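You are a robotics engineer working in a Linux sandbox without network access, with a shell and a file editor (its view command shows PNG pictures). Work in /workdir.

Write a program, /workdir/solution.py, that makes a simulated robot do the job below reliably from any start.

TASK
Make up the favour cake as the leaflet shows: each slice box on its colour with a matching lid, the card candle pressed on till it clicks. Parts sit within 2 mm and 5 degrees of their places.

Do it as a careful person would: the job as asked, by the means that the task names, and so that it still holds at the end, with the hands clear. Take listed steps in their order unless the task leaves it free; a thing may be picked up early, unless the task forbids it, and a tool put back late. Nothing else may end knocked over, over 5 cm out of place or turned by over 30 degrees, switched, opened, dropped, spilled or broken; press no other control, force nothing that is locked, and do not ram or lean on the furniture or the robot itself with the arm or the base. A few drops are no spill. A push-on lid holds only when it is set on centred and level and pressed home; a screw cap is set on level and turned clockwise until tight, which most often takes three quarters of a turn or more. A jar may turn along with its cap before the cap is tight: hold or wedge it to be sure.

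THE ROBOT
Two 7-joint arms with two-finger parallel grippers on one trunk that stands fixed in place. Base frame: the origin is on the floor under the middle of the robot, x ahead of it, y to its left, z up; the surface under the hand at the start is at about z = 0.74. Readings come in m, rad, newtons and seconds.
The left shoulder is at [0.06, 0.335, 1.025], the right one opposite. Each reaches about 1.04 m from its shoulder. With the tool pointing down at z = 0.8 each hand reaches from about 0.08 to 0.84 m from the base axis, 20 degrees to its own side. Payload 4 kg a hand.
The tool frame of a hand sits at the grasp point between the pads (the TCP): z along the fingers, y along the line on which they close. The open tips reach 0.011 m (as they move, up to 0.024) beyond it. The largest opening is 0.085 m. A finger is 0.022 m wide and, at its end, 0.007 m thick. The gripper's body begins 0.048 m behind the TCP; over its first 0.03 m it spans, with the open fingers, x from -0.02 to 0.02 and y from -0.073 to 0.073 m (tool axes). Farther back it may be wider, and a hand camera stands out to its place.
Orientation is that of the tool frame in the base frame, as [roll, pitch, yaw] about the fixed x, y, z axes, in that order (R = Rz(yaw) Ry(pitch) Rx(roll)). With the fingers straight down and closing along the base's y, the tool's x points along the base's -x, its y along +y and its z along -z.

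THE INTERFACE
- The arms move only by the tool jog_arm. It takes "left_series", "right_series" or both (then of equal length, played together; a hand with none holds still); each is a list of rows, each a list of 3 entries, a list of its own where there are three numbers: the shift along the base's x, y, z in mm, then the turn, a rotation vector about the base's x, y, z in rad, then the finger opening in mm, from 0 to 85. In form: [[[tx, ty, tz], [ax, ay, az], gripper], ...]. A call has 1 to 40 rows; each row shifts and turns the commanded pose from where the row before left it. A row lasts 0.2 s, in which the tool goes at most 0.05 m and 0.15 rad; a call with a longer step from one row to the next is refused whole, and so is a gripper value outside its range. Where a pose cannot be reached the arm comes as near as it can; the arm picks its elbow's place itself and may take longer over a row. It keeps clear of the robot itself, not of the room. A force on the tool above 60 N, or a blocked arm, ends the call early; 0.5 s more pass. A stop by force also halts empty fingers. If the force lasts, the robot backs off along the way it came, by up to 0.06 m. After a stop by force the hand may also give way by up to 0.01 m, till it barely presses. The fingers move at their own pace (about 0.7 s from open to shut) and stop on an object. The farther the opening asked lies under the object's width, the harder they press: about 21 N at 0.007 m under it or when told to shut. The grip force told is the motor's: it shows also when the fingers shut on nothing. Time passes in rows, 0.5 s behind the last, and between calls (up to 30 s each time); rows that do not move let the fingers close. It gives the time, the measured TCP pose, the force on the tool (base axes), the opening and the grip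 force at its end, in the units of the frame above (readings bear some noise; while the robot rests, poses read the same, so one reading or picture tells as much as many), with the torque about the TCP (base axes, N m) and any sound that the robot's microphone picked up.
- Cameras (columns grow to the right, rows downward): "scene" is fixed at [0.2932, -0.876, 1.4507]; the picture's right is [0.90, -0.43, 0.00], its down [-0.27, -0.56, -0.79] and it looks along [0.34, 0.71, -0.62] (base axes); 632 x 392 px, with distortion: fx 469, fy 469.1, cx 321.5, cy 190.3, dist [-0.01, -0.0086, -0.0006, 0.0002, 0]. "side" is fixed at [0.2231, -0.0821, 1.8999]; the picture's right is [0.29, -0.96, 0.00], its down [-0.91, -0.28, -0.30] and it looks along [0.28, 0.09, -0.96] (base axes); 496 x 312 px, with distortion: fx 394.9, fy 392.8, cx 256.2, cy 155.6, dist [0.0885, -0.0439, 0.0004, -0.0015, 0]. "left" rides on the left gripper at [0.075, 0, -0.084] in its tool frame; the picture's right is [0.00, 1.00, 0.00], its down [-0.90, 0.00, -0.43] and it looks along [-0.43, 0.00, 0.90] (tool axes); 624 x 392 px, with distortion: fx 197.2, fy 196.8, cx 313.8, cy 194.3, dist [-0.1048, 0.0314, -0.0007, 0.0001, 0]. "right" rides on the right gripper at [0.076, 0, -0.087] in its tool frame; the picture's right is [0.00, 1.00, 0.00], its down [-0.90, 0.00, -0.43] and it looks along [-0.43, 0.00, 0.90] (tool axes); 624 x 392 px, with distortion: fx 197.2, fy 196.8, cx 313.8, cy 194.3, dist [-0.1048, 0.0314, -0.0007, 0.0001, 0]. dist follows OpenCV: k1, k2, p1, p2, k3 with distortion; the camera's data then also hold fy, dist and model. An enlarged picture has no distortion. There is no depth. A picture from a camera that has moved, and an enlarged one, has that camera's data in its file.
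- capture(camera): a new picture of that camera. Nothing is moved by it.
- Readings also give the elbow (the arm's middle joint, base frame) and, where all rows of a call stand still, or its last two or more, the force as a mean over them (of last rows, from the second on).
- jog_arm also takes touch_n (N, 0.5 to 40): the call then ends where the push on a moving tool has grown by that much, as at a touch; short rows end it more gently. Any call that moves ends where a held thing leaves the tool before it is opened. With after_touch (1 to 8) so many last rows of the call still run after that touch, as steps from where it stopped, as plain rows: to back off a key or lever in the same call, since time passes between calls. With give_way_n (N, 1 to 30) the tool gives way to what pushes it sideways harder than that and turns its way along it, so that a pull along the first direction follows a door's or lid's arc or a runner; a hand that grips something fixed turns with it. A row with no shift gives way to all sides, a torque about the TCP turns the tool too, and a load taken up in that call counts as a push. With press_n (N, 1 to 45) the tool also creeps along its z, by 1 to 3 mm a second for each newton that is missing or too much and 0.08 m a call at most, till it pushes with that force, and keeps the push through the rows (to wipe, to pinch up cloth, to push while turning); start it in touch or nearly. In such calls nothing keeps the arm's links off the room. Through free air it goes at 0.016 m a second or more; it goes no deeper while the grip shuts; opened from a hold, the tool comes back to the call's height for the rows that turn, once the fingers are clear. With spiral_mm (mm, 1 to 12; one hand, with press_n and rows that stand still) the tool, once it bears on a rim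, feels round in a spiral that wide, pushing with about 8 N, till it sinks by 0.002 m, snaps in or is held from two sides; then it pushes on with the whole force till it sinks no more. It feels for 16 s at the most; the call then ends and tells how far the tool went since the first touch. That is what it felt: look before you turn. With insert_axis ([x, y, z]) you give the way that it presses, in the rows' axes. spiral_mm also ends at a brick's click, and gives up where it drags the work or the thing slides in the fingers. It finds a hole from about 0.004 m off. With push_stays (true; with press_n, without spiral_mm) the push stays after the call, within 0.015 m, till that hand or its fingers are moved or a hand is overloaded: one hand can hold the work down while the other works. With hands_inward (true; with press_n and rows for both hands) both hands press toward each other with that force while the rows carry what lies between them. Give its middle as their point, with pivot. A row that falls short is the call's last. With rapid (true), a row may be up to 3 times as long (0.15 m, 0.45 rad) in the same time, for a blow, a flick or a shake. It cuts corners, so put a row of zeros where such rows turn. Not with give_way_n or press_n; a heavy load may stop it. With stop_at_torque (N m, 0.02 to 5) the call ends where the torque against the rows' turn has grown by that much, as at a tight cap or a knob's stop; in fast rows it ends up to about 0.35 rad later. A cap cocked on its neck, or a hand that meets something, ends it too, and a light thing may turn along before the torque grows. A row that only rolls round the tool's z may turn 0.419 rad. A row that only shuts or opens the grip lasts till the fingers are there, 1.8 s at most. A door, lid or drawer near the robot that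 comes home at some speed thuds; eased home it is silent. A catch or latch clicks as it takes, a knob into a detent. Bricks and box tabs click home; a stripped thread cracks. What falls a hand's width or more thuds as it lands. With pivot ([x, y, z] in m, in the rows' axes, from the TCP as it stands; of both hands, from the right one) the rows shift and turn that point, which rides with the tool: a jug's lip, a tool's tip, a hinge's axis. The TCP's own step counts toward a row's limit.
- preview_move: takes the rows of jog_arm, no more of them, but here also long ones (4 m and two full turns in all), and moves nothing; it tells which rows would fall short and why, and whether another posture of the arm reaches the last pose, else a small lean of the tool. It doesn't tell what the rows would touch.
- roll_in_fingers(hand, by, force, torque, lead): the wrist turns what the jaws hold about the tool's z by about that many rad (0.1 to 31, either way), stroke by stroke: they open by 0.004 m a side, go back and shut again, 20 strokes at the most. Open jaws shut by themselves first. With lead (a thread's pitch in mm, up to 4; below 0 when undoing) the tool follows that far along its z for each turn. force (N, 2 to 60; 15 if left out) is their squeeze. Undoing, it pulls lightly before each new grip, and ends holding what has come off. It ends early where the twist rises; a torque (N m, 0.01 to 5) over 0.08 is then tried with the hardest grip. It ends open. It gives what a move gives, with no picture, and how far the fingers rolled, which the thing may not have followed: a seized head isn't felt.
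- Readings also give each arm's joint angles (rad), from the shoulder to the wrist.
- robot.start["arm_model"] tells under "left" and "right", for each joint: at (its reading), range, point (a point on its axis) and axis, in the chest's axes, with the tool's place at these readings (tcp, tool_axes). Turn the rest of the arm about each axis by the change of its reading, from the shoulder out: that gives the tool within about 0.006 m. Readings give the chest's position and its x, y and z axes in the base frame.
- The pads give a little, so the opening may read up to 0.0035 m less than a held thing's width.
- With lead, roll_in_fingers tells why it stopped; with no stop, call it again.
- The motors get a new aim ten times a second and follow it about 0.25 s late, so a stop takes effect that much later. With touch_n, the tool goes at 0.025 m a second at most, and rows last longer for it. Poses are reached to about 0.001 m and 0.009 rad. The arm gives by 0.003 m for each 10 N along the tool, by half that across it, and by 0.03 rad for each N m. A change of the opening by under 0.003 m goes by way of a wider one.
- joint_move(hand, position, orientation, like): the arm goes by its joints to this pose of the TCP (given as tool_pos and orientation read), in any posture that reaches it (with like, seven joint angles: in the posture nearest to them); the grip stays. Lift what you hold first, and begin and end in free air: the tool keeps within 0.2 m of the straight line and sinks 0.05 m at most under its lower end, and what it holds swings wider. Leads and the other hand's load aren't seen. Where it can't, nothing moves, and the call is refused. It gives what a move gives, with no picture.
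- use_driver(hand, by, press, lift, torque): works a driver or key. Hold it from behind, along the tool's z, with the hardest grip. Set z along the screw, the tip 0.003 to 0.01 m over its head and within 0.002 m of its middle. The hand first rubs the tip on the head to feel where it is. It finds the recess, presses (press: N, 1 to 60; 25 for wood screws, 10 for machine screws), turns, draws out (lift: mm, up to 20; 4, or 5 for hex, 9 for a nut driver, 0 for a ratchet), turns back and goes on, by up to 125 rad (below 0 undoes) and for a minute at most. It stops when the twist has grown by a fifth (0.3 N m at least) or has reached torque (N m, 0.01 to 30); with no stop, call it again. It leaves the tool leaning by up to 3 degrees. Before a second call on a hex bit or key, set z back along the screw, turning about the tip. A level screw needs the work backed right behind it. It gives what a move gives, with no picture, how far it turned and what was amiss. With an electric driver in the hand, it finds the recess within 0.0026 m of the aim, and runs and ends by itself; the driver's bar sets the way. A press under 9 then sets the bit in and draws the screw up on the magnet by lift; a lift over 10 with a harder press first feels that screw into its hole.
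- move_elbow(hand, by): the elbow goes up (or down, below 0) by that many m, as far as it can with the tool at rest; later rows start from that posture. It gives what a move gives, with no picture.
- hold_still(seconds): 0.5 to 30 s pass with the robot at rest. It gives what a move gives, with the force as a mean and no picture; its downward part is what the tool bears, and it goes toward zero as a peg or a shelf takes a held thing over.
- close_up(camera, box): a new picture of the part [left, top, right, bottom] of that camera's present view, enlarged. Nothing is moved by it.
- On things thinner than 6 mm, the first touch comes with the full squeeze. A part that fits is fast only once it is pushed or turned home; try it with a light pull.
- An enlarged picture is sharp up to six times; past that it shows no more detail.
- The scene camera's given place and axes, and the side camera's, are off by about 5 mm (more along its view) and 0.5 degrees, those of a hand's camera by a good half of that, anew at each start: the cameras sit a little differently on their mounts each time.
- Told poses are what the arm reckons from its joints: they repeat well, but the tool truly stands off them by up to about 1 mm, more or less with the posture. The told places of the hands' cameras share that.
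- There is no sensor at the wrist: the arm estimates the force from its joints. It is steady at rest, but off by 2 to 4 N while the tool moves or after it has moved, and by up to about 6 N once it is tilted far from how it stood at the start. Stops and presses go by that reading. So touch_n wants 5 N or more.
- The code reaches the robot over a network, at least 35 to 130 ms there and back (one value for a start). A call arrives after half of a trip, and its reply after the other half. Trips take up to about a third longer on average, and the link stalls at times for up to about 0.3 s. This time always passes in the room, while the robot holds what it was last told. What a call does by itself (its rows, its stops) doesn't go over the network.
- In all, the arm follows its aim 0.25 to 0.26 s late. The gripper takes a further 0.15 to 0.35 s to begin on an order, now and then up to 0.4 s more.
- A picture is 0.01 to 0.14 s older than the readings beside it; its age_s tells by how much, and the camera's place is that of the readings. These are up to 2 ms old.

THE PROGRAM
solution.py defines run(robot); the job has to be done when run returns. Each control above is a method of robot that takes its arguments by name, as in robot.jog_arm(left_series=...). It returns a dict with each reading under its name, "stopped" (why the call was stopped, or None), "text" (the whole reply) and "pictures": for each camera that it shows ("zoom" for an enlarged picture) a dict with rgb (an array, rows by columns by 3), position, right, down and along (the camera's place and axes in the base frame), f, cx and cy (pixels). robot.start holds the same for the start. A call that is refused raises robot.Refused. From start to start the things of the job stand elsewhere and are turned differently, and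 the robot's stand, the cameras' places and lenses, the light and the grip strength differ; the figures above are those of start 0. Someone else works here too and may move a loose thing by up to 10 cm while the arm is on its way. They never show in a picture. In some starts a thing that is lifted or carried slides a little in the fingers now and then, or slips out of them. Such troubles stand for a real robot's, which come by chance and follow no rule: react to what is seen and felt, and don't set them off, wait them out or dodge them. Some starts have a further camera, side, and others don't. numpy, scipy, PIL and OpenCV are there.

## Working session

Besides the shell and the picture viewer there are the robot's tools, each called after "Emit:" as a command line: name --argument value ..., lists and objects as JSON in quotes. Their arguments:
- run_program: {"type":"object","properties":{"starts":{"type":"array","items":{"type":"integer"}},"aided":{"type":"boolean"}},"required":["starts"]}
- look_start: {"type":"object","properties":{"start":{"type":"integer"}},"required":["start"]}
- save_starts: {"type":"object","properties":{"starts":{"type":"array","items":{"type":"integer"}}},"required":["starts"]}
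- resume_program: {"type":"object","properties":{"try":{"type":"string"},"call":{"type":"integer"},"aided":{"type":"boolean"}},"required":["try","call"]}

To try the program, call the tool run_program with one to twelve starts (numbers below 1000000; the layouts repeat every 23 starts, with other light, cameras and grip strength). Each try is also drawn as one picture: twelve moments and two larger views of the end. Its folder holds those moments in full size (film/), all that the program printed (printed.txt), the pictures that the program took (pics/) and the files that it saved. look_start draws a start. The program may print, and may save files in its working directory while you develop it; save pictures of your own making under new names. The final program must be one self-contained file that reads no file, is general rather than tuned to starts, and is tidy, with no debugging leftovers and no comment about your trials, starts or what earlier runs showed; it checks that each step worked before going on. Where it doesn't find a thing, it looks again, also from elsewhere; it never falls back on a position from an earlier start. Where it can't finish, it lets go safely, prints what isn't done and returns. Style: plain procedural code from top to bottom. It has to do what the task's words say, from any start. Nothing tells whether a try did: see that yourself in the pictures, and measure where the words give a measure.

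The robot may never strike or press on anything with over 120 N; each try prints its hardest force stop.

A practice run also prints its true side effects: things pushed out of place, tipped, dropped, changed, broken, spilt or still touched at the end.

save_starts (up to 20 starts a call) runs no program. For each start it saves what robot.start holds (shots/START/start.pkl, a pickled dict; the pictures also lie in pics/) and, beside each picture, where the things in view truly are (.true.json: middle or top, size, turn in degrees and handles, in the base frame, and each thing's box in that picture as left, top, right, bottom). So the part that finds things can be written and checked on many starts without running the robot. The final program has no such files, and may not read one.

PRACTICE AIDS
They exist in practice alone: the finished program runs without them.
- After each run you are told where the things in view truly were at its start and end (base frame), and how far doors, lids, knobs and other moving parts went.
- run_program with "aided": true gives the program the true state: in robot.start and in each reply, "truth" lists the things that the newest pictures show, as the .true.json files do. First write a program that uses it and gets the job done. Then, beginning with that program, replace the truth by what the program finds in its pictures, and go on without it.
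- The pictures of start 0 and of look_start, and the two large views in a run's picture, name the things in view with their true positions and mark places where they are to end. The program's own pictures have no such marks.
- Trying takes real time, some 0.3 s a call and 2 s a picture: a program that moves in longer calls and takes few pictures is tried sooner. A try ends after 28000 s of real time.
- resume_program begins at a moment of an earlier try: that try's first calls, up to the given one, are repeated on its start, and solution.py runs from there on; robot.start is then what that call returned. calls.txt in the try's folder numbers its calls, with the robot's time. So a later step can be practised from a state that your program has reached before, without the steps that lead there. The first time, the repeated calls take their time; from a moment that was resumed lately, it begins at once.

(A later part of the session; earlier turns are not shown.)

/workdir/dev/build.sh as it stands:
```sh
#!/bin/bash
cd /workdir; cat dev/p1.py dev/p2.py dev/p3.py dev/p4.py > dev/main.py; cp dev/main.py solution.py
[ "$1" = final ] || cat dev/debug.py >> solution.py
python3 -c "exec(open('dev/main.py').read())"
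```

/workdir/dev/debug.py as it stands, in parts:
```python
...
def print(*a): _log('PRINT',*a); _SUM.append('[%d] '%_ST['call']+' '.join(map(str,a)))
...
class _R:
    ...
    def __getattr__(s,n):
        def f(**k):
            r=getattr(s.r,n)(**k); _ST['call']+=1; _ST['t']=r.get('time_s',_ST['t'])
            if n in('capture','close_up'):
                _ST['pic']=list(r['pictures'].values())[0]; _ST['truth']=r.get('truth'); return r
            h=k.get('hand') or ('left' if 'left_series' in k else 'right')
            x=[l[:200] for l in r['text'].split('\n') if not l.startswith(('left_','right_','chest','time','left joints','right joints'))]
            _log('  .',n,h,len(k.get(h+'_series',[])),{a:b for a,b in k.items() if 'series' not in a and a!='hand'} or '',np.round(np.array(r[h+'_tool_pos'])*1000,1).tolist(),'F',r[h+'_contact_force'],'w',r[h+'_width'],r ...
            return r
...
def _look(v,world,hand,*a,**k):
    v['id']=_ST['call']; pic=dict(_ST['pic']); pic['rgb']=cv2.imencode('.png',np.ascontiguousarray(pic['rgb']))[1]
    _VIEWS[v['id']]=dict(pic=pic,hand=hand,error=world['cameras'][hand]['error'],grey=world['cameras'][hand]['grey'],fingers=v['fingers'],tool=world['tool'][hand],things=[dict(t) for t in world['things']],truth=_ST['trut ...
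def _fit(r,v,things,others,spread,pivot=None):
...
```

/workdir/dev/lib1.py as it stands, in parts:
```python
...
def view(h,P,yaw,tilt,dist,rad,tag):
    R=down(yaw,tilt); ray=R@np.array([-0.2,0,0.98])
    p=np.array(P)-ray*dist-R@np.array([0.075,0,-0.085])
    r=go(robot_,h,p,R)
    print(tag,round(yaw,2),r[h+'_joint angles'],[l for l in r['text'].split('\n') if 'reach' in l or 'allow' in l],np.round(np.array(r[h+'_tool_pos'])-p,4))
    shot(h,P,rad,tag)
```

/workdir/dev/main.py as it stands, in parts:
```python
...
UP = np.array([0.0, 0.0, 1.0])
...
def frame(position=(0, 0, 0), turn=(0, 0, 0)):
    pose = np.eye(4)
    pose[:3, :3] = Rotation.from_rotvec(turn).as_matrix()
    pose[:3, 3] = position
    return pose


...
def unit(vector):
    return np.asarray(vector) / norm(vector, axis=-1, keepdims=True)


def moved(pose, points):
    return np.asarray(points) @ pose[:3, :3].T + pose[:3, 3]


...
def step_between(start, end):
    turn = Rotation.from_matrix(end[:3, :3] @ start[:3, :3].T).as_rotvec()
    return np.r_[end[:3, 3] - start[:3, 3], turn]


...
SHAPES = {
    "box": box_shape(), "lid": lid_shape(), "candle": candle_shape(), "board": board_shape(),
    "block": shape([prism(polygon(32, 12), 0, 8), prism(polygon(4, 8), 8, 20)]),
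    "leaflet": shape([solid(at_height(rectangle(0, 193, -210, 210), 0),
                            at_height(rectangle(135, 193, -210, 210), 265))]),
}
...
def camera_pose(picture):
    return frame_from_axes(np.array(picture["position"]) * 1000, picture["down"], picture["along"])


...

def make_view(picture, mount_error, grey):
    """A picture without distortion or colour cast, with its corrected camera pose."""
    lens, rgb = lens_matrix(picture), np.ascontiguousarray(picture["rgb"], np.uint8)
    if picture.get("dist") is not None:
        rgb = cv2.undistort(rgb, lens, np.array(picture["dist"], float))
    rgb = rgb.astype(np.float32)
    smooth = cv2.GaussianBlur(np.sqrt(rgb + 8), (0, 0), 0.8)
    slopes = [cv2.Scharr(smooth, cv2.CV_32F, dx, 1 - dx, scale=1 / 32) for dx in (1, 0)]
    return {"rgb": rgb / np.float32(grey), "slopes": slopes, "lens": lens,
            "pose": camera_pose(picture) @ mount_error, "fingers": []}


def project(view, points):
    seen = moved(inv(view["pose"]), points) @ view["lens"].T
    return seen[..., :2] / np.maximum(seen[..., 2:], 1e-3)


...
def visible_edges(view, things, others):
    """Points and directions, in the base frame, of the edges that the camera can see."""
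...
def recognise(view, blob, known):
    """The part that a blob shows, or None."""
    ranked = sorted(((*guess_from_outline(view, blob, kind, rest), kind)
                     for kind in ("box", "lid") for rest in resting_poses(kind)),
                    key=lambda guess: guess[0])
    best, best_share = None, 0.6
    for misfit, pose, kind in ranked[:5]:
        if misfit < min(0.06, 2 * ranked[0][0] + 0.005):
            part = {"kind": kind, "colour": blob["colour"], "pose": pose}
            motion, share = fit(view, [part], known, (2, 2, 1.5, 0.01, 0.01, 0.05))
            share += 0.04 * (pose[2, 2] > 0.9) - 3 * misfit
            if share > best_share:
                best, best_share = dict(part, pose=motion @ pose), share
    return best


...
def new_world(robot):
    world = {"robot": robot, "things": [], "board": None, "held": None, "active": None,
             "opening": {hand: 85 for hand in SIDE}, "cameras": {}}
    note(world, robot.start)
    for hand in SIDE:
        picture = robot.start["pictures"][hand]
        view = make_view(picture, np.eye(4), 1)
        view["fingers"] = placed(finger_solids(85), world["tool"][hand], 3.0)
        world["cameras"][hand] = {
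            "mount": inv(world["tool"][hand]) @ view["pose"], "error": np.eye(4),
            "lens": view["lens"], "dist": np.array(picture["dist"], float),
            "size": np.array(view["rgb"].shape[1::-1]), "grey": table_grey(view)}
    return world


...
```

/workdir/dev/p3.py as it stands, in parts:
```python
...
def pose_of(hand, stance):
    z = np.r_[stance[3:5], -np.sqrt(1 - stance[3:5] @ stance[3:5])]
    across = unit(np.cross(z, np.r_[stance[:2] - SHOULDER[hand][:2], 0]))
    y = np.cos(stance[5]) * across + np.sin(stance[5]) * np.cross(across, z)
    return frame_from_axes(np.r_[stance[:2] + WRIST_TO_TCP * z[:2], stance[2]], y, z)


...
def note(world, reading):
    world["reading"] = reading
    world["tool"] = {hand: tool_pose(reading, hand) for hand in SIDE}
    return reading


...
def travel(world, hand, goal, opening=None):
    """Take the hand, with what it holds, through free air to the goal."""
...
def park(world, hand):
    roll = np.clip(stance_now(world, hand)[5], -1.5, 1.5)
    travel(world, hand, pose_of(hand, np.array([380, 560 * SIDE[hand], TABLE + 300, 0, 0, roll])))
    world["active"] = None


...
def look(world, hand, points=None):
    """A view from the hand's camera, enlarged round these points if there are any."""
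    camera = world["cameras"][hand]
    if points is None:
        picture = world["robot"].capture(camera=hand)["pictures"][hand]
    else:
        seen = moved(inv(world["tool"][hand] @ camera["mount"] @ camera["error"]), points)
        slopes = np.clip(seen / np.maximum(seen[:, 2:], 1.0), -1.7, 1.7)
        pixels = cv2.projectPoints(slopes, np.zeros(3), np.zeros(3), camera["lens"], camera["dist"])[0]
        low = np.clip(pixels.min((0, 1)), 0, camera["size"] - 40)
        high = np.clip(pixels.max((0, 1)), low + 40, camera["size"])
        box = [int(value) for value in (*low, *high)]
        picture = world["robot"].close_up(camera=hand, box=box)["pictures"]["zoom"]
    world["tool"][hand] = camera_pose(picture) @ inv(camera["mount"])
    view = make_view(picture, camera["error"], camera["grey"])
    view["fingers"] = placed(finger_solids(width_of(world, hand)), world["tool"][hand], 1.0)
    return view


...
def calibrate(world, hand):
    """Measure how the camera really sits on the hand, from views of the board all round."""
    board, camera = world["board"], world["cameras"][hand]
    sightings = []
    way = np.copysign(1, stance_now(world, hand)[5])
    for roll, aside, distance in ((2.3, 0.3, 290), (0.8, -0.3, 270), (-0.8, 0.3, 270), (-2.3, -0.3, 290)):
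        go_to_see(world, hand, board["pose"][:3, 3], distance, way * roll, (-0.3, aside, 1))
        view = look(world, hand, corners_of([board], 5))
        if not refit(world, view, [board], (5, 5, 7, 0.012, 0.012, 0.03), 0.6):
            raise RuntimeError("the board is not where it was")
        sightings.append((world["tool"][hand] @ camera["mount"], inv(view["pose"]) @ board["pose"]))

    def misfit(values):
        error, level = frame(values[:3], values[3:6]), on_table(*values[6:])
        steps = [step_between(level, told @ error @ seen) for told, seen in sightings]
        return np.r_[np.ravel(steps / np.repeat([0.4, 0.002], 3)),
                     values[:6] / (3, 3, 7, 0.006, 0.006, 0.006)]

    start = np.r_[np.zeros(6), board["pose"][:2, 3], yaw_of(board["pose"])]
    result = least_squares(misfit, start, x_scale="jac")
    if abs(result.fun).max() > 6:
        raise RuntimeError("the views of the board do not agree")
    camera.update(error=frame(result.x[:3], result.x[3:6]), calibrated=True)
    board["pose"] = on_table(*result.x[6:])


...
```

View /workdir/runs/008_start0/film.png

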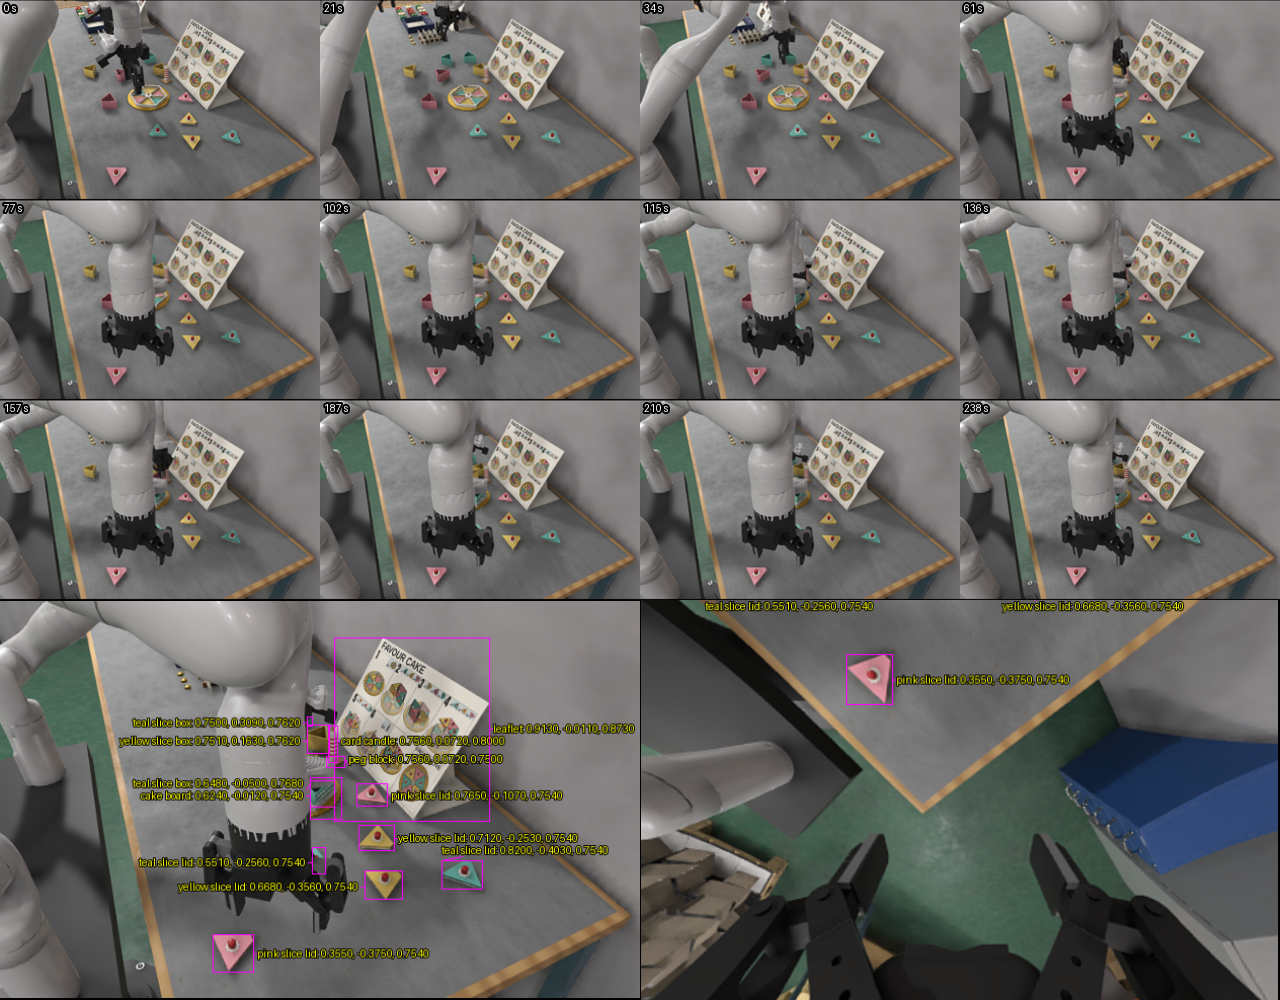

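```bash
cd /workdir && awk -F'[][ ]' '$2>=63 && $2<=92 || $2>=121 && $2<=142' runs/008_start0/log.txt | cut -c1-260 | grep -v INHAND | grep -v fit#
```

```text
[63 109s] AIM ([1.0, 1.2, 59.5], [0.6, -0.4, -0.1]) goal [651.6 -81.2 791.7]
[64 110s]   . jog_arm left 2  [649.4, -82.3, 844.6] F [1.1, -0.9, -1.4] w 0.0023 16.0 q [0.567, -0.113, 1.358, -1.147] 
[65 112s]   . jog_arm left 9 {'touch_n': 8} [651.9, -81.1, 809.0] F [0.5, 1.2, -2.0] w 0.0023 15.4 q [0.595, -0.112, 1.297, -1.162] 
[66 112s] AIM ([-0.3, 2.6, 17.2], [0.2, 0.1, 0.3]) goal [651.8 -81.6 792. ]
[67 114s]   . jog_arm left 2  [650.4, -82.8, 807.7] F [0.7, -0.2, -2.3] w 0.0023 15.7 q [0.607, -0.11, 1.285, -1.157] 
[68 114s]   . jog_arm left 2  [651.7, -81.9, 807.3] F [0.1, 0.3, -1.7] w 0.0023 15.6 q [0.6, -0.11, 1.288, -1.155] 
[69 116s]   . jog_arm left 2  [651.8, -81.4, 808.0] F [1.1, -0.6, -1.7] w 0.0023 15.3 q [0.602, -0.117, 1.288, -1.159] 
[70 116s]   . jog_arm left 2  [651.9, -81.6, 806.9] F [-0.1, -0.4, -1.6] w 0.0023 15.0 q [0.599, -0.112, 1.292, -1.164] 
[71 117s]   . jog_arm left 2  [651.8, -81.6, 808.1] F [2.4, -0.6, -0.5] w 0.0023 15.6 q [0.602, -0.11, 1.288, -1.154] 
[72 118s]   . jog_arm left 2  [651.9, -81.5, 806.7] F [1.0, -0.5, -1.0] w 0.0023 15.0 q [0.602, -0.11, 1.286, -1.155] 
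[73 121s]   . jog_arm left 9 {'touch_n': 6} [651.9, -81.7, 794.1] F [-0.4, 1.6, 3.3] w 0.0023 15.5 q [0.618, -0.112, 1.258, -1.157] 
[74 122s]   . jog_arm left 5  [651.9, -81.5, 808.0] F [0.6, -1.0, -2.2] w 0.0023 15.6 q [0.604, -0.108, 1.288, -1.154] 
[75 122s] AIM ([0.4, 1.3, 15.8], [-0.1, 0.4, -0.3]) goal [652.3 -80.1 792.1]
[76 123s]   . jog_arm left 2  [650.6, -81.9, 807.8] F [0.7, 0.0, -1.1] w 0.0023 15.6 q [0.611, -0.115, 1.283, -1.161] 
[77 124s]   . jog_arm left 2  [651.4, -80.1, 807.7] F [0.7, -1.1, -1.6] w 0.0023 15.5 q [0.635, -0.108, 1.262, -1.162] 
[78 125s]   . jog_arm left 2  [652.7, -79.3, 807.4] F [-0.3, -0.5, -1.1] w 0.0023 15.3 q [0.628, -0.108, 1.265, -1.161] 
[79 126s]   . jog_arm left 2  [652.0, -80.4, 807.4] F [0.8, 0.5, -1.0] w 0.0023 15.6 q [0.627, -0.103, 1.267, -1.159] 
[80 129s]   . jog_arm left 10 {'touch_n': 6} [652.8, -80.5, 793.9] F [0.3, 0.4, 3.5] w 0.0023 15.9 q [0.654, -0.11, 1.225, -1.168] 
[81 130s]   . jog_arm left 5  [652.2, -80.7, 808.7] F [0.3, 0.0, -2.3] w 0.0023 15.4 q [0.623, -0.108, 1.271, -1.164] 
[82 130s] AIM ([0.6, 0.5, 16.1], [0.3, -0.0, -0.1]) goal [653.4 -79.  792.6]
[83 132s]   . jog_arm left 2  [651.9, -80.2, 808.2] F [0.4, -0.2, -1.5] w 0.0023 15.7 q [0.63, -0.106, 1.265, -1.164] 
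[84 132s]   . jog_arm left 2  [653.6, -79.0, 808.1] F [0.1, -0.1, -1.2] w 0.0023 16.0 q [0.632, -0.112, 1.262, -1.155] 
[85 134s]   . jog_arm left 2  [653.7, -79.0, 807.9] F [2.8, -0.4, -2.9] w 0.0023 15.0 q [0.597, -0.11, 1.293, -1.168] 
[86 134s]   . jog_arm left 2  [652.6, -78.5, 807.8] F [1.1, 0.2, -2.2] w 0.0023 14.4 q [0.635, -0.106, 1.26, -1.161] 
[87 135s]   . jog_arm left 2  [653.4, -79.0, 807.6] F [0.2, 1.2, -0.8] w 0.0023 15.4 q [0.627, -0.108, 1.265, -1.161] 
[88 136s]   . jog_arm left 2  [653.7, -78.8, 808.5] F [0.1, -0.2, -0.6] w 0.0023 15.1 q [0.621, -0.108, 1.272, -1.169] 
[89 139s]   . jog_arm left 10 {'touch_n': 6} [654.1, -79.2, 793.9] F [-0.8, -0.2, 1.7] w 0.0023 15.5 q [0.616, -0.11, 1.258, -1.162] 
[90 140s]   . jog_arm left 1  [654.0, -79.2, 791.6] F [1.5, 0.3, -1.1] w 0.014 0.1 q [0.62, -0.11, 1.253, -1.164] 
[91 141s]   . jog_arm left 4  [645.9, -84.0, 834.0] F [0.1, 1.6, -2.2] w 0.014 0.0 q [0.597, -0.103, 1.328, -1.168] 
[92 141s] SEATED ('box', 5) ([0.6, -0.4, 0.8], [-1.7, 0.1, -0.5])
[92 141s] FILL ('box', 0)
[92 141s] PLAN pink box ([544.7, 193.8, 741.0], [-0.1, -0.0, 55.6]) 0.56 left lean 8 to None ()
[92 141s] PLAN pink box ([420.3, 0.2, 740.7], [-0.2, -0.0, 4.7]) 0.52 left lean 12 to None ()
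[92 141s] PICK pink box left ([420.3, 0.2, 740.7], [-0.2, -0.0, 4.7])
[121 187s] AIM ([1.8, -0.2, 58.7], [0.3, -0.6, -0.2]) goal [655.4  49.1 791.2]
[122 188s]   . jog_arm left 2  [653.2, 48.8, 844.7] F [0.7, 0.8, -0.9] w 0.0023 15.8 q [1.002, 0.042, 1.115, 0.042] 
[123 191s]   . jog_arm left 9 {'touch_n': 8} [655.4, 49.1, 807.6] F [0.4, 0.2, -1.5] w 0.0023 15.7 q [1.014, 0.049, 1.061, 0.038] 
[124 191s] AIM ([0.8, -1.1, 15.6], [0.4, -0.2, 0.3]) goal [656.   49.4 792. ]
[125 192s]   . jog_arm left 2  [653.8, 48.6, 808.2] F [2.0, 0.2, -1.5] w 0.0023 15.2 q [1.035, 0.044, 1.04, 0.042] 
[126 193s]   . jog_arm left 2  [656.1, 48.9, 806.8] F [-0.6, -0.5, 0.8] w 0.0023 15.5 q [1.026, 0.049, 1.042, 0.04] 
[127 194s]   . jog_arm left 2  [656.2, 49.7, 807.6] F [-0.2, 0.0, -0.6] w 0.0023 15.4 q [1.026, 0.051, 1.044, 0.045] 
[128 195s]   . jog_arm left 2  [655.9, 49.7, 807.5] F [0.1, -0.8, -1.5] w 0.0023 15.5 q [1.028, 0.049, 1.042, 0.038] 
[129 196s]   . jog_arm left 2  [655.8, 49.7, 807.3] F [-0.4, -1.5, -1.1] w 0.0023 15.2 q [1.028, 0.049, 1.042, 0.038] 
[130 197s]   . jog_arm left 2  [655.5, 48.9, 807.2] F [-0.4, -0.2, -0.5] w 0.0023 15.1 q [1.028, 0.045, 1.042, 0.051] 
[131 198s]   . jog_arm left 10 {'touch_n': 6} [656.1, 49.3, 801.8] F [-0.3, -0.7, -0.2] w 0.0023 15.6 q [1.037, 0.049, 1.025, 0.049] !! ["stopped in row 7 (left hand): the force on the tool changed by as much as was asked; the commanded pose now lies on the ro
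[132 200s]   . jog_arm left 3  [656.3, 49.5, 811.3] F [1.5, 0.4, -1.5] w 0.0023 15.3 q [1.03, 0.049, 1.042, 0.049] 
[133 200s] AIM ([0.3, -2.4, 19.2], [-0.6, -0.1, -0.2]) goal [656.7  50.5 791.8]
[134 201s]   . jog_arm left 2  [654.3, 50.4, 807.8] F [0.3, 0.9, -2.3] w 0.0023 15.3 q [1.021, 0.047, 1.056, 0.042] 
[135 202s]   . jog_arm left 2  [656.3, 50.2, 806.9] F [-0.5, -1.0, -0.7] w 0.0023 15.6 q [1.026, 0.047, 1.044, 0.045] 
[136 203s]   . jog_arm left 2  [657.6, 49.8, 807.5] F [1.7, 0.0, -0.2] w 0.0023 15.4 q [1.004, 0.047, 1.065, 0.045] 
[137 204s]   . jog_arm left 2  [656.4, 51.5, 807.3] F [0.8, -1.6, -0.8] w 0.0023 15.1 q [1.03, 0.054, 1.042, 0.04] 
[138 205s]   . jog_arm left 2  [656.1, 50.8, 807.1] F [1.6, -0.3, -1.0] w 0.0023 15.2 q [1.03, 0.049, 1.042, 0.045] 
[139 206s]   . jog_arm left 2  [657.2, 50.3, 806.9] F [0.2, 1.0, -1.4] w 0.0023 15.2 q [1.007, 0.047, 1.063, 0.045] 
[140 208s]   . jog_arm left 10 {'touch_n': 6} [656.9, 50.2, 802.2] F [1.0, 0.5, 0.0] w 0.0023 15.5 q [1.03, 0.049, 1.031, 0.045] !! ["stopped in row 7 (left hand): the force on the tool changed by as much as was asked; the commanded pose now lies on the row's 
[141 209s]   . jog_arm left 3  [656.6, 49.2, 810.8] F [0.8, 0.5, -1.2] w 0.0023 15.8 q [1.011, 0.049, 1.065, 0.044] 
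[142 209s] AIM ([-0.9, -2.1, 18.9], [-0.1, -0.2, -0.2]) goal [657.3  51.5 791.8]
```

```bash
cd /workdir && cat > dev/ld.py <<'E'
import pickle,sys,re
exec(open('/workdir/dev/main.py').read())
np.set_printoptions(precision=2,suppress=True,linewidth=200)
def load(run):
    import glob
    d=glob.glob('/workdir/runs/%s*'%run)[0]
    return pickle.load(open(d+'/dbg.pkl','rb')),d
def getview(D,i):
    v=D['views'][i]; pic=dict(v['pic']); pic['rgb']=cv2.imdecode(pic['rgb'],1)
    w=make_view(pic,v['error'],v['grey']); w['fingers']=v['fingers']; w['id']=i
    return w
def P(p): return None if p is None else (p[:3,3].round(1).tolist(),np.degrees(Rotation.from_matrix(p[:3,:3]).as_euler('xyz')).round(1).tolist())
def draw(view,things,others=(),scale=2,col=(255,0,0),img=None):
    if img is None: img=cv2.resize(np.clip(view['rgb'],0,255).astype(np.uint8),None,fx=scale,fy=scale,interpolation=cv2.INTER_CUBIC)
    things=[t for t in things if len(SHAPES[t['kind']]['edges'])]
    if things:
        pts,_=visible_edges(view,things,list(others))
        for p in project(view,pts): cv2.circle(img,tuple(int(round(x)) for x in (p+.5)*scale-.5),1,col,-1)
    return img
def save(name,img): cv2.imwrite('/workdir/out/'+name,img[:,:,::-1])
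E
cat > /tmp/a.py <<'E'
exec(open('/workdir/dev/ld.py').read())
D,d=load('008')
log=open(d+'/log.txt').read().split('\n')
pos={}
for l in log:
    m=re.match(r'\[(\d+) .*? \. \w+ (\w+) .*?\[([-\d., ]+)\] F',l)
    if m: pos[int(m[1])]=np.array(eval(m[3]))
for i,v in D['views'].items():
    j=max(k for k in pos if k<i)
    print(i,v['hand'],v['tool'][:3,3]-pos[j], v['tool'][:3,:3].T@(v['tool'][:3,3]-pos[j]), v['pic'].get('age_s'), v['pic']['position'],v['pic']['along'] if i<20 else '')
E
python3 /tmp/a.py; cat start0/pics/000_left.json
```

```text
5 right [ 0.49 -0.62 -0.19] [-0.77  0.21  0.18] 0.031 [ 0.55 -0.06  1.12] [ 0.16 -0.39 -0.91]
6 right [ 0.48 -0.73 -0.28] [-0.87  0.16  0.27] 0.051 [ 0.55 -0.06  1.12] [ 0.16 -0.39 -0.91]
8 right [-0.78 -0.87 -0.05] [ 0.23  1.13 -0.16] 0.047 [0.62 0.02 1.11] [-0.14  0.45 -0.88]
10 right [-1.07  0.09  0.03] [-0.08  1.06 -0.14] 0.041 [ 0.66 -0.12  1.01] [ 0.11  0.48 -0.87]
12 right [-0.38 -0.71  0.09] [-0.08  0.8  -0.08] 0.039 [ 0.65 -0.12  0.99] [-0.4   0.16 -0.9 ]
14 right [-0.1  -0.85  0.05] [-0.85  0.03 -0.04] 0.026 [0.55 0.07 0.99] [-0.06 -0.43 -0.9 ]
17 right [ 0.18 -0.31  0.1 ] [-0.32 -0.17 -0.1 ] 0.023 [0.56 0.08 1.01] [ 0.47 -0.17 -0.87]
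19 right [-0.58 -0.39 -0.02] [0.27 0.64 0.02] 0.031 [ 0.66 -0.27  1.12] [-0.08  0.42 -0.9 ]
20 right [-0.62 -0.41 -0.13] [0.29 0.69 0.13] 0.044 [ 0.66 -0.27  1.12] 
21 right [-0.55 -0.32 -0.34] [0.21 0.61 0.33] 0.033 [ 0.66 -0.27  1.12] 
22 right [-0.65 -0.32 -0.34] [0.19 0.7  0.33] 0.033 [ 0.66 -0.27  1.12] 
23 right [-0.64 -0.42 -0.24] [0.29 0.71 0.23] 0.043 [ 0.66 -0.27  1.12] 
24 right [-0.64 -0.42 -0.24] [0.29 0.71 0.23] 0.035 [ 0.66 -0.27  1.12] 
25 right [-0.64 -0.42 -0.24] [0.29 0.71 0.23] 0.048 [ 0.66 -0.27  1.12] 
26 right [-0.64 -0.41 -0.23] [0.28 0.71 0.23] 0.041 [ 0.66 -0.27  1.12] 
27 right [-0.64 -0.42 -0.24] [0.29 0.71 0.23] 0.034 [ 0.66 -0.27  1.12] 
28 right [-0.64 -0.32 -0.23] [0.18 0.69 0.23] 0.034 [ 0.66 -0.27  1.12] 
30 right [ 0.33 -1.02 -0.1 ] [-1.02  0.32  0.1 ] 0.033 [ 0.56 -0.26  1.12] 
31 right [ 0.4  -1.02 -0.1 ] [-1.02  0.4   0.1 ] 0.026 [ 0.56 -0.26  1.12] 
35 left [ 0.78 -0.42 -0.05] [-0.49 -0.73  0.15] 0.045 [ 0.55 -0.11  1.01] 
37 left [ 1.56 -0.55  0.22] [ 0.72 -1.48 -0.23] 0.019 [ 0.56 -0.1   0.98] 
39 left [ 1.72  1.26 -0.17] [ 2.05 -0.6   0.18] 0.026 [0.66 0.09 0.98] 
42 left [ 0.72  1.34 -0.05] [1.36 0.67 0.04] 0.02 [0.67 0.07 1.  ] 
44 left [ 0.76  1.29 -0.37] [1.41 0.5  0.36] 0.041 [0.65 0.27 1.11] 
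45 left [ 0.75  1.2  -0.48] [1.33 0.51 0.47] 0.051 [0.65 0.27 1.11] 
46 left [ 0.74  1.2  -0.58] [1.33 0.5  0.57] 0.041 [0.65 0.27 1.11] 
47 left [ 0.75  1.2  -0.58] [1.33 0.51 0.57] 0.037 [0.65 0.27 1.11] 
48 left [ 0.75  1.2  -0.47] [1.32 0.51 0.47] 0.04 [0.65 0.27 1.11] 
49 left [ 0.76  1.2  -0.47] [1.32 0.52 0.47] 0.033 [0.65 0.27 1.11] 
50 left [ 0.76  1.2  -0.48] [1.33 0.52 0.47] 0.025 [0.65 0.27 1.11] 
52 left [ 1.58 -0.52  0.23] [ 0.51 -1.59 -0.23] 0.024 [0.56 0.26 1.12] 
54 left [ 0.93 -0.92  0.08] [ 0.42 -1.24  0.03] 0.042 [ 0.61 -0.    1.11] 
55 left [ 0.92 -0.82 -0.04] [ 0.34 -1.18  0.14] 0.022 [ 0.61 -0.    1.11] 
57 left [ 1.2   1.74 -0.01] [1.91 0.81 0.42] 0.033 [0.66 0.38 0.94] 
63 left [1.83 1.14 0.01] [ 2.11 -0.08  0.45] 0.051 [ 0.7  -0.05  0.95] 
66 left [2.   0.99 0.12] [2.21 0.16 0.35] 0.052 [ 0.7  -0.05  0.91] 
75 left [ 1.77  1.39 -0.27] [ 2.12 -0.32  0.73] 0.048 [ 0.7  -0.05  0.91] 
82 left [1.68 1.32 0.07] [ 2.09 -0.28  0.38] 0.048 [ 0.7  -0.05  0.91] 
92 left [2.06 1.27 0.15] [ 2.4  -0.05  0.36] 0.04 [ 0.7  -0.06  0.93] 
94 left [ 1.34 -0.43  0.06] [ 0.54 -1.3   0.05] 0.027 [ 0.45 -0.04  0.94] 
100 left [ 1.76 -0.65 -0.05] [ 0.67 -1.74  0.19] 0.025 [ 0.69 -0.07  0.95] 
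103 left [ 1.44 -0.87  0.2 ] [ 0.92 -1.42 -0.01] 0.019 [ 0.69 -0.07  0.91] 
113 left [ 1.49 -0.71  0.19] [ 0.76 -1.48 -0.02] 0.038 [ 0.69 -0.06  0.94] 
115 left [ 1.03 -0.87  0.16] [ 0.44 -1.28 -0.12] 0.052 [0.4  0.24 0.93] 
121 left [2.18 0.07 0.05] [ 1.88 -1.11  0.07] 0.05 [0.72 0.02 0.94] 
124 left [2.06 0.32 0.16] [ 1.66 -1.27 -0.05] 0.051 [0.72 0.02 0.9 ] 
133 left [ 2.42  0.24 -0.23] [ 1.97 -1.39  0.39] 0.047 [0.72 0.02 0.9 ] 
142 left [2.15 0.42 0.03] [ 1.68 -1.4   0.08] 0.044 [0.72 0.02 0.9 ] 
151 left [ 2.15 -0.08 -0.15] [ 1.92 -0.95  0.28] 0.024 [0.72 0.02 0.9 ] 
160 left [ 2.31  0.25 -0.19] [ 1.9  -1.31  0.32] 0.036 [0.72 0.02 0.9 ] 
{"position": [0.4417, 0.1714, 1.0815], "right": [-0.0019, 1.0, 0.0023], "down": [0.902, 0.0008, 0.4317], "along": [0.4317, 0.0028, -0.902], "f": 197.2, "cx": 313.8, "cy": 194.3, "fy": 196.8, "dist": [-0.1048, 0.0314, -0.0007, 0.0001, 0], "model": "radial", "age_s": 0.048}
```

```bash
cd /workdir && grep -m1 'stopped in row' runs/008_start0/log.txt | cut -c200-; python3 - <<'E'
s=open('dev/p3.py').read()
s=s.replace('''    world["tool"][hand] = camera_pose(picture) @ inv(camera["mount"])
    view = make_view(picture, camera["error"], camera["grey"])
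''','''    view = make_view(picture, pose, camera["grey"])
''')
s=s.replace('''    camera = world["cameras"][hand]
    if points is None:
''','''    camera = world["cameras"][hand]
    pose = world["tool"][hand] @ camera["mount"] @ camera["error"]
    if points is None:
''')
s=s.replace('''moved(inv(world["tool"][hand] @ camera["mount"] @ camera["error"]), points)''','moved(inv(pose), points)')
s=s.replace('''    camera.update(error=frame(result.x[:3], result.x[3:6]), calibrated=True)''','''    camera["error"] = frame(result.x[:3], result.x[3:6])''')
open('dev/p3.py','w').write(s)
s=open('dev/p2.py').read()
s=s.replace('def make_view(picture, mount_error, grey):','def make_view(picture, pose, grey):').replace('with its corrected camera pose','with the pose of its camera').replace('"pose": camera_pose(picture) @ mount_error','"pose": pose')
open('dev/p2.py','w').write(s)
s=open('dev/p4.py').read()
s=s.replace('make_view(picture, np.eye(4), 1)','make_view(picture, camera_pose(picture), 1)')
open('dev/p4.py','w').write(s)
s=open('dev/debug.py').read()
s=s.replace("error=world['cameras'][hand]['error'],","pose=v['pose'],").replace("l[:200] for l","l[:300] for l")
open('dev/debug.py','w').write(s)
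s=open('dev/ld.py').read()
s=s.replace("v['error']","v['pose'] if 'pose' in v else camera_pose(pic)@v['error']")
open('dev/ld.py','w').write(s)
E
dev/build.sh; cp dev/main.py solution.py; cat >> solution.py <<'E'

def run(robot):
    np.set_printoptions(precision=1,suppress=True,linewidth=200)
    world=new_world(robot); park(world,"right"); h="left"
    g=pose_of(h,np.array([600,0,900,0,0,0.5]))
    travel(world,h,g,20)
    note(world,robot.hold_still(seconds=2))
    z0=world["tool"][h].copy(); cmd=np.zeros(6)
    out=unit(np.r_[540,-330,0]); tan=np.cross(UP,out); B=np.array([out,tan,UP])
    def err():
        s=step_between(z0,world["tool"][h])-cmd
        return np.r_[B@s[:3],B@s[3:]*1000]
    def go(step,n=1):
        step=np.r_[np.array(step[:3])@B,np.array(step[3:])@B]
        rows=[[(step[:3]/n).tolist(),(step[3:]/n).tolist(),20]]*n+[[[0,0,0],[0,0,0],20]]
        note(world,robot.jog_arm(left_series=rows)); cmd[:]+=step
    for ax,d in ((0,.25),(1,.25),(2,.25),(5,.003)):
        r=[]
        for sgn in [1]*5+[-1]*10+[1]*5:
            s=np.zeros(6); s[ax]=d*sgn; go(s); r.append(err())
        print("axis",ax); print(np.array(r).T[[0,1,2,5]])
    for k in range(6):
        go([0,0,12,0,0,0],3); print('up',err())
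        go([(k%3-1)*.5,(k%2-.5)*1,-6,0,0,0],3); a=err(); note(world,robot.hold_still(seconds=1)); b=err();note(world,robot.hold_still(seconds=3)); print('dn',a,b,err())
        go([0,0,-3,0,0,0],2); a=err(); go([0,0,-3,0,0,0],2); print('  ',a,err())
E
```

```text
y as much as was asked; the commanded pose now lies on the row's line, as far along as the tool got"]
```

Emit:
run_program --starts '[0]' --aided true

```text
start 0: the program ran to its end; ended at 150 s after 119 calls; force stops 0; side effects: none; picture: runs/009_start0/film.png
truly, at the start (base frame, m): cake board middle [0.615, -0.02, 0.754], turned -90.0 degrees; pink slice box middle [0.544, 0.192, 0.762], turned -35.0 degrees; pink slice lid middle [0.765, -0.107, 0.754], turned -96.0 degrees; yellow slice box middle [0.751, 0.163, 0.762], turned -110.0 degrees; yellow slice lid middle [0.668, -0.356, 0.754], turned 92.0 degrees; teal slice box middle [0.623, 0.343, 0.762], turned -102.0 degrees; teal slice lid middle [0.551, -0.256, 0.754], turned -83.0 degrees; pink slice box middle [0.42, 0.0, 0.762], turned -86.0 degrees; pink slice lid middle [0.355, -0.375, 0.754], turned 95.0 degrees; yellow slice box middle [0.4, 0.31, 0.762], turned -112.0 degrees; yellow slice lid middle [0.712, -0.253, 0.754], turned 30.0 degrees; teal slice box middle [0.75, 0.309, 0.762], turned -79.0 degrees; teal slice lid middle [0.82, -0.403, 0.754], turned 129.0 degrees; card candle middle [0.756, 0.072, 0.8], turned -73.0 degrees; peg block middle [0.756, 0.072, 0.75], turned -73.0 degrees
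truly, at the end (base frame, m): cake board middle [0.615, -0.02, 0.754], turned -90.0 degrees; pink slice box middle [0.544, 0.192, 0.762], turned -35.0 degrees; pink slice lid middle [0.765, -0.107, 0.754], turned -96.0 degrees; yellow slice box middle [0.751, 0.163, 0.762], turned -110.0 degrees; yellow slice lid middle [0.668, -0.356, 0.754], turned 92.0 degrees; teal slice box middle [0.623, 0.343, 0.762], turned -102.0 degrees; teal slice lid middle [0.551, -0.256, 0.754], turned -83.0 degrees; pink slice box middle [0.42, 0.0, 0.762], turned -86.0 degrees; pink slice lid middle [0.355, -0.375, 0.754], turned 95.0 degrees; yellow slice box middle [0.4, 0.31, 0.762], turned -112.0 degrees; yellow slice lid middle [0.712, -0.253, 0.754], turned 30.0 degrees; teal slice box middle [0.75, 0.309, 0.762], turned -79.0 degrees; teal slice lid middle [0.82, -0.403, 0.754], turned 129.0 degrees; card candle middle [0.756, 0.072, 0.8], turned -73.0 degrees; peg block middle [0.756, 0.072, 0.75], turned -73.0 degrees; leaflet middle [0.913, -0.011, 0.873], turned -90.0 degrees
   0.   0.   0.   0.   0.   0. ]]
axis 1
[[ 0.1  0.1 -0.  -0.  -0.  -0.  -0.  -0.   0.1 -0.  -0.  -0.  -0.   0.4  0.3  0.3  0.3 -0.   0.1  0.1]
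 [-0.3 -0.5  0.4  0.2 -0.1  0.2  0.4  0.7 -0.2  0.2  0.5  0.7  1.   0.   0.4  0.1 -0.1  0.7  0.3  0.1]
 [ 0.   0.   0.1  0.1  0.1  0.1  0.1  0.1  0.   0.   0.   0.   0.   0.1  0.1  0.1  0.1  0.2  0.2  0.2]
 [ 0.   0.   0.   0.   0.   0.   0.   0.   0.   0.   0.   0.   0.   0.   0.   0.   0.   0.   0.   0. ]]
axis 2
[[ 0.   0.1  0.   0.2  0.2  0.2  0.2  0.2  0.2  0.2  0.2  0.2  0.1  0.2  0.2  0.2  0.2  0.2  0.1  0.1]
 [ 0.1  0.1  0.1  0.1  0.1  0.1  0.1  0.   0.   0.   0.   0.  -0.2 -0.1 -0.1 -0.1 -0.1 -0.1  0.2  0.2]
 [-0.  -0.3 -0.5  0.4 -0.   0.2  0.5 -0.6 -0.2  0.1  0.2  0.5 -0.1  0.3  0.6  0.3  0.1 -0.2  0.6  0.2]
 [ 0.   0.   0.   0.   0.   0.   0.   0.   0.   0.   0.   0.   0.   0.   0.   0.   0.   0.   0.   0. ]]
axis 5
[[ 0.1  0.1  0.1  0.2  0.1  0.1  0.1  0.1  0.2  0.1  0.1  0.1  0.1  0.1  0.1  0.1  0.1  0.2  0.1  0.1]
 [ 0.2  0.2  0.2  0.1  0.2  0.2  0.2  0.2  0.1  0.2  0.2  0.2  0.2  0.2  0.2  0.2  0.2  0.1  0.2  0.2]
 [ 0.2  0.2  0.2  0.2  0.2  0.2  0.2  0.2  0.2  0.2  0.2  0.2  0.2  0.3  0.3  0.2  0.3  0.3  0.3  0.3]
 [-3.  -6.  -9.  -3.  -6.  -3.   0.  -5.  -2.   1.  -5.  -2.   1.  -5.  -2.  -5.  -8.  -2.  -5.  -8. ]]
up [-0.1  0.3  0.2 -0.5  0.9 -8. ]
dn [ 0.8  0.6  0.1 -0.5  0.9 -8. ] [ 0.9  0.5  0.3 -0.5  0.9 -8. ] [ 0.9  0.5  0.3 -0.5  0.9 -8. ]
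   [ 0.1  0.6  0.2 -0.5  0.9 -8. ] [ 0.4  0.4  0.1 -0.5  0.9 -8. ]
up [ 0.1  0.7  0.1 -0.5  0.9 -8. ]
dn [ 0.4  0.1 -0.2 -0.5  0.9 -8. ] [ 0.5  0.1  0.  -0.5  0.9 -8. ] [ 0.5  0.1 -0.1 -0.5  0.9 -8. ]
   [ 0.6  0.3 -0.4 -0.5  0.9 -8. ] [ 0.6  0.1  0.3 -0.5  0.9 -8. ]
up [ 0.3  0.1  0.2 -0.5  0.9 -8. ]
dn [-0.2  0.8  0.  -0.5  0.9 -8. ] [-0.1  0.8  0.2 -0.5  0.9 -8. ] [-0.   0.7  0.2 -0.5  0.9 -8. ]
   [ 0.4 -0.3  0.4 -0.5  0.9 -8. ] [ 0.4  0.3 -0.5 -0.5  0.9 -8. ]
up [ 0.5  0.4  0.3 -0.5  0.9 -8. ]
dn [ 0.2 -0.2  0.2 -0.5  0.9 -8. ] [ 0.3 -0.1  0.3 -0.5  0.9 -8. ] [ 0.3 -0.1  0.3 -0.5  0.9 -8. ]
   [ 0.4  0.1  0.4 -0.5  0.9 -8. ] [ 0.6 -0.   0.1 -0.5  0.9 -8. ]
up [ 0.2 -0.3  0.1 -0.5  0.9 -8. ]
dn [ 0.5  0.5 -0.2 -0.5  0.9 -8. ] [ 0.5  0.5  0.  -0.5  0.9 -8. ] [ 0.5  0.5  0.  -0.5  0.9 -8. ]
   [ 0.6  0.4  0.1 -0.5  0.9 -8. ] [ 0.9  0.4 -0.2 -0.5  0.9 -8. ]
up [ 0.4  0.6  0.2 -0.5  0.9 -8. ]
dn [ 0.2  0.   0.2 -0.5  0.9 -8. ] [ 0.3  0.1  0.5 -0.5  0.9 -8. ] [ 0.2  0.   0.5 -0.5  0.9 -8. ]
   [ 0.5  0.1  0.2 -0.5  0.9 -8. ] [ 0.4  0.  -0.3 -0.5  0.9 -8. ]
```

```bash
cd /workdir && head -6 runs/009_start0/printed.txt; cp dev/main.py solution.py; cat >> solution.py <<'E'

def run(robot):
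    np.set_printoptions(precision=1,suppress=True,linewidth=250,floatmode='fixed')
    f=open('exp.txt','w')
    world=new_world(robot); park(world,"right"); h="left"
    g=pose_of(h,np.array([600,0,900,0,0,0.5]))
    travel(world,h,g,20)
    note(world,robot.hold_still(seconds=2))
    z0=world["tool"][h][:3,3].copy(); cmd=np.zeros(3); print(z0,file=f)
    cam=lambda: np.array(robot.capture(camera=h)["pictures"][h]["position"])*1000
    c0=cam()
    def go(step,n=1,**k):
        rows=[[(np.array(step)/n).tolist(),[0,0,0],20]]*n+[[[0,0,0],[0,0,0],20]]*4
        note(world,robot.jog_arm(left_series=rows,**k)); cmd[:]+=step
        return np.r_[cmd,world["tool"][h][:3,3]-z0]
    for d in ((.2,0,0),(0,.2,0),(.15,.15,0)):
        r=[go(np.array(d)*s) for s in [1]*12+[-1]*12]
        print(d,file=f); print(np.array(r).T,file=f)
    for dz,n,k in ((-1,1,{}),(-3,2,{}),(-3,6,{'touch_n':8})):
        r=[np.r_[go((0,0,dz),n,**k),cam()-c0] for i in range(12)]
        print(dz,n,k,file=f); print(np.array(r).T[2:],file=f)
E
```

```text
axis 0
[[-0.3  0.4  0.2 -0.1 -0.3 -0.1  0.2  0.5  0.7  0.3  0.5  0.8  1.1 -0.   0.3  0.1 -0.2  0.6  0.4  0.1]
 [-0.   0.4  0.4  0.4  0.4  0.4  0.4  0.4  0.4  0.1  0.2  0.2  0.1 -0.   0.   0.   0.  -0.  -0.  -0. ]
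 [ 0.  -0.3 -0.2 -0.2 -0.2 -0.2 -0.2 -0.2 -0.2  0.1  0.   0.   0.   0.   0.   0.   0.  -0.1  0.   0. ]
 [ 0.   0.   0.   0.   0.   0.   0.   0.   0.   0.   0.   0.   0.   0.   0.   0.   0.   0.   0.   0. ]]
axis 1
```

Emit:
run_program --starts '[0]' --aided true

```text
start 0: the program ran to its end; ended at 197 s after 148 calls; force stops 0; side effects: none; picture: runs/010_start0/film.png
truly, at the start (base frame, m): cake board middle [0.615, -0.02, 0.754], turned -90.0 degrees; pink slice box middle [0.544, 0.192, 0.762], turned -35.0 degrees; pink slice lid middle [0.765, -0.107, 0.754], turned -96.0 degrees; yellow slice box middle [0.751, 0.163, 0.762], turned -110.0 degrees; yellow slice lid middle [0.668, -0.356, 0.754], turned 92.0 degrees; teal slice box middle [0.623, 0.343, 0.762], turned -102.0 degrees; teal slice lid middle [0.551, -0.256, 0.754], turned -83.0 degrees; pink slice box middle [0.42, 0.0, 0.762], turned -86.0 degrees; pink slice lid middle [0.355, -0.375, 0.754], turned 95.0 degrees; yellow slice box middle [0.4, 0.31, 0.762], turned -112.0 degrees; yellow slice lid middle [0.712, -0.253, 0.754], turned 30.0 degrees; teal slice box middle [0.75, 0.309, 0.762], turned -79.0 degrees; teal slice lid middle [0.82, -0.403, 0.754], turned 129.0 degrees; card candle middle [0.756, 0.072, 0.8], turned -73.0 degrees; peg block middle [0.756, 0.072, 0.75], turned -73.0 degrees
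truly, at the end (base frame, m): cake board middle [0.615, -0.02, 0.754], turned -90.0 degrees; pink slice box middle [0.544, 0.192, 0.762], turned -35.0 degrees; pink slice lid middle [0.765, -0.107, 0.754], turned -96.0 degrees; yellow slice box middle [0.751, 0.163, 0.762], turned -110.0 degrees; yellow slice lid middle [0.668, -0.356, 0.754], turned 92.0 degrees; teal slice box middle [0.623, 0.343, 0.762], turned -102.0 degrees; teal slice lid middle [0.551, -0.256, 0.754], turned -83.0 degrees; pink slice box middle [0.42, 0.0, 0.762], turned -86.0 degrees; pink slice lid middle [0.355, -0.375, 0.754], turned 95.0 degrees; yellow slice box middle [0.4, 0.31, 0.762], turned -112.0 degrees; yellow slice lid middle [0.712, -0.253, 0.754], turned 30.0 degrees; teal slice box middle [0.75, 0.309, 0.762], turned -79.0 degrees; teal slice lid middle [0.82, -0.403, 0.754], turned 129.0 degrees; card candle middle [0.756, 0.072, 0.8], turned -73.0 degrees; peg block middle [0.756, 0.072, 0.75], turned -73.0 degrees; leaflet middle [0.913, -0.011, 0.873], turned -90.0 degrees
```

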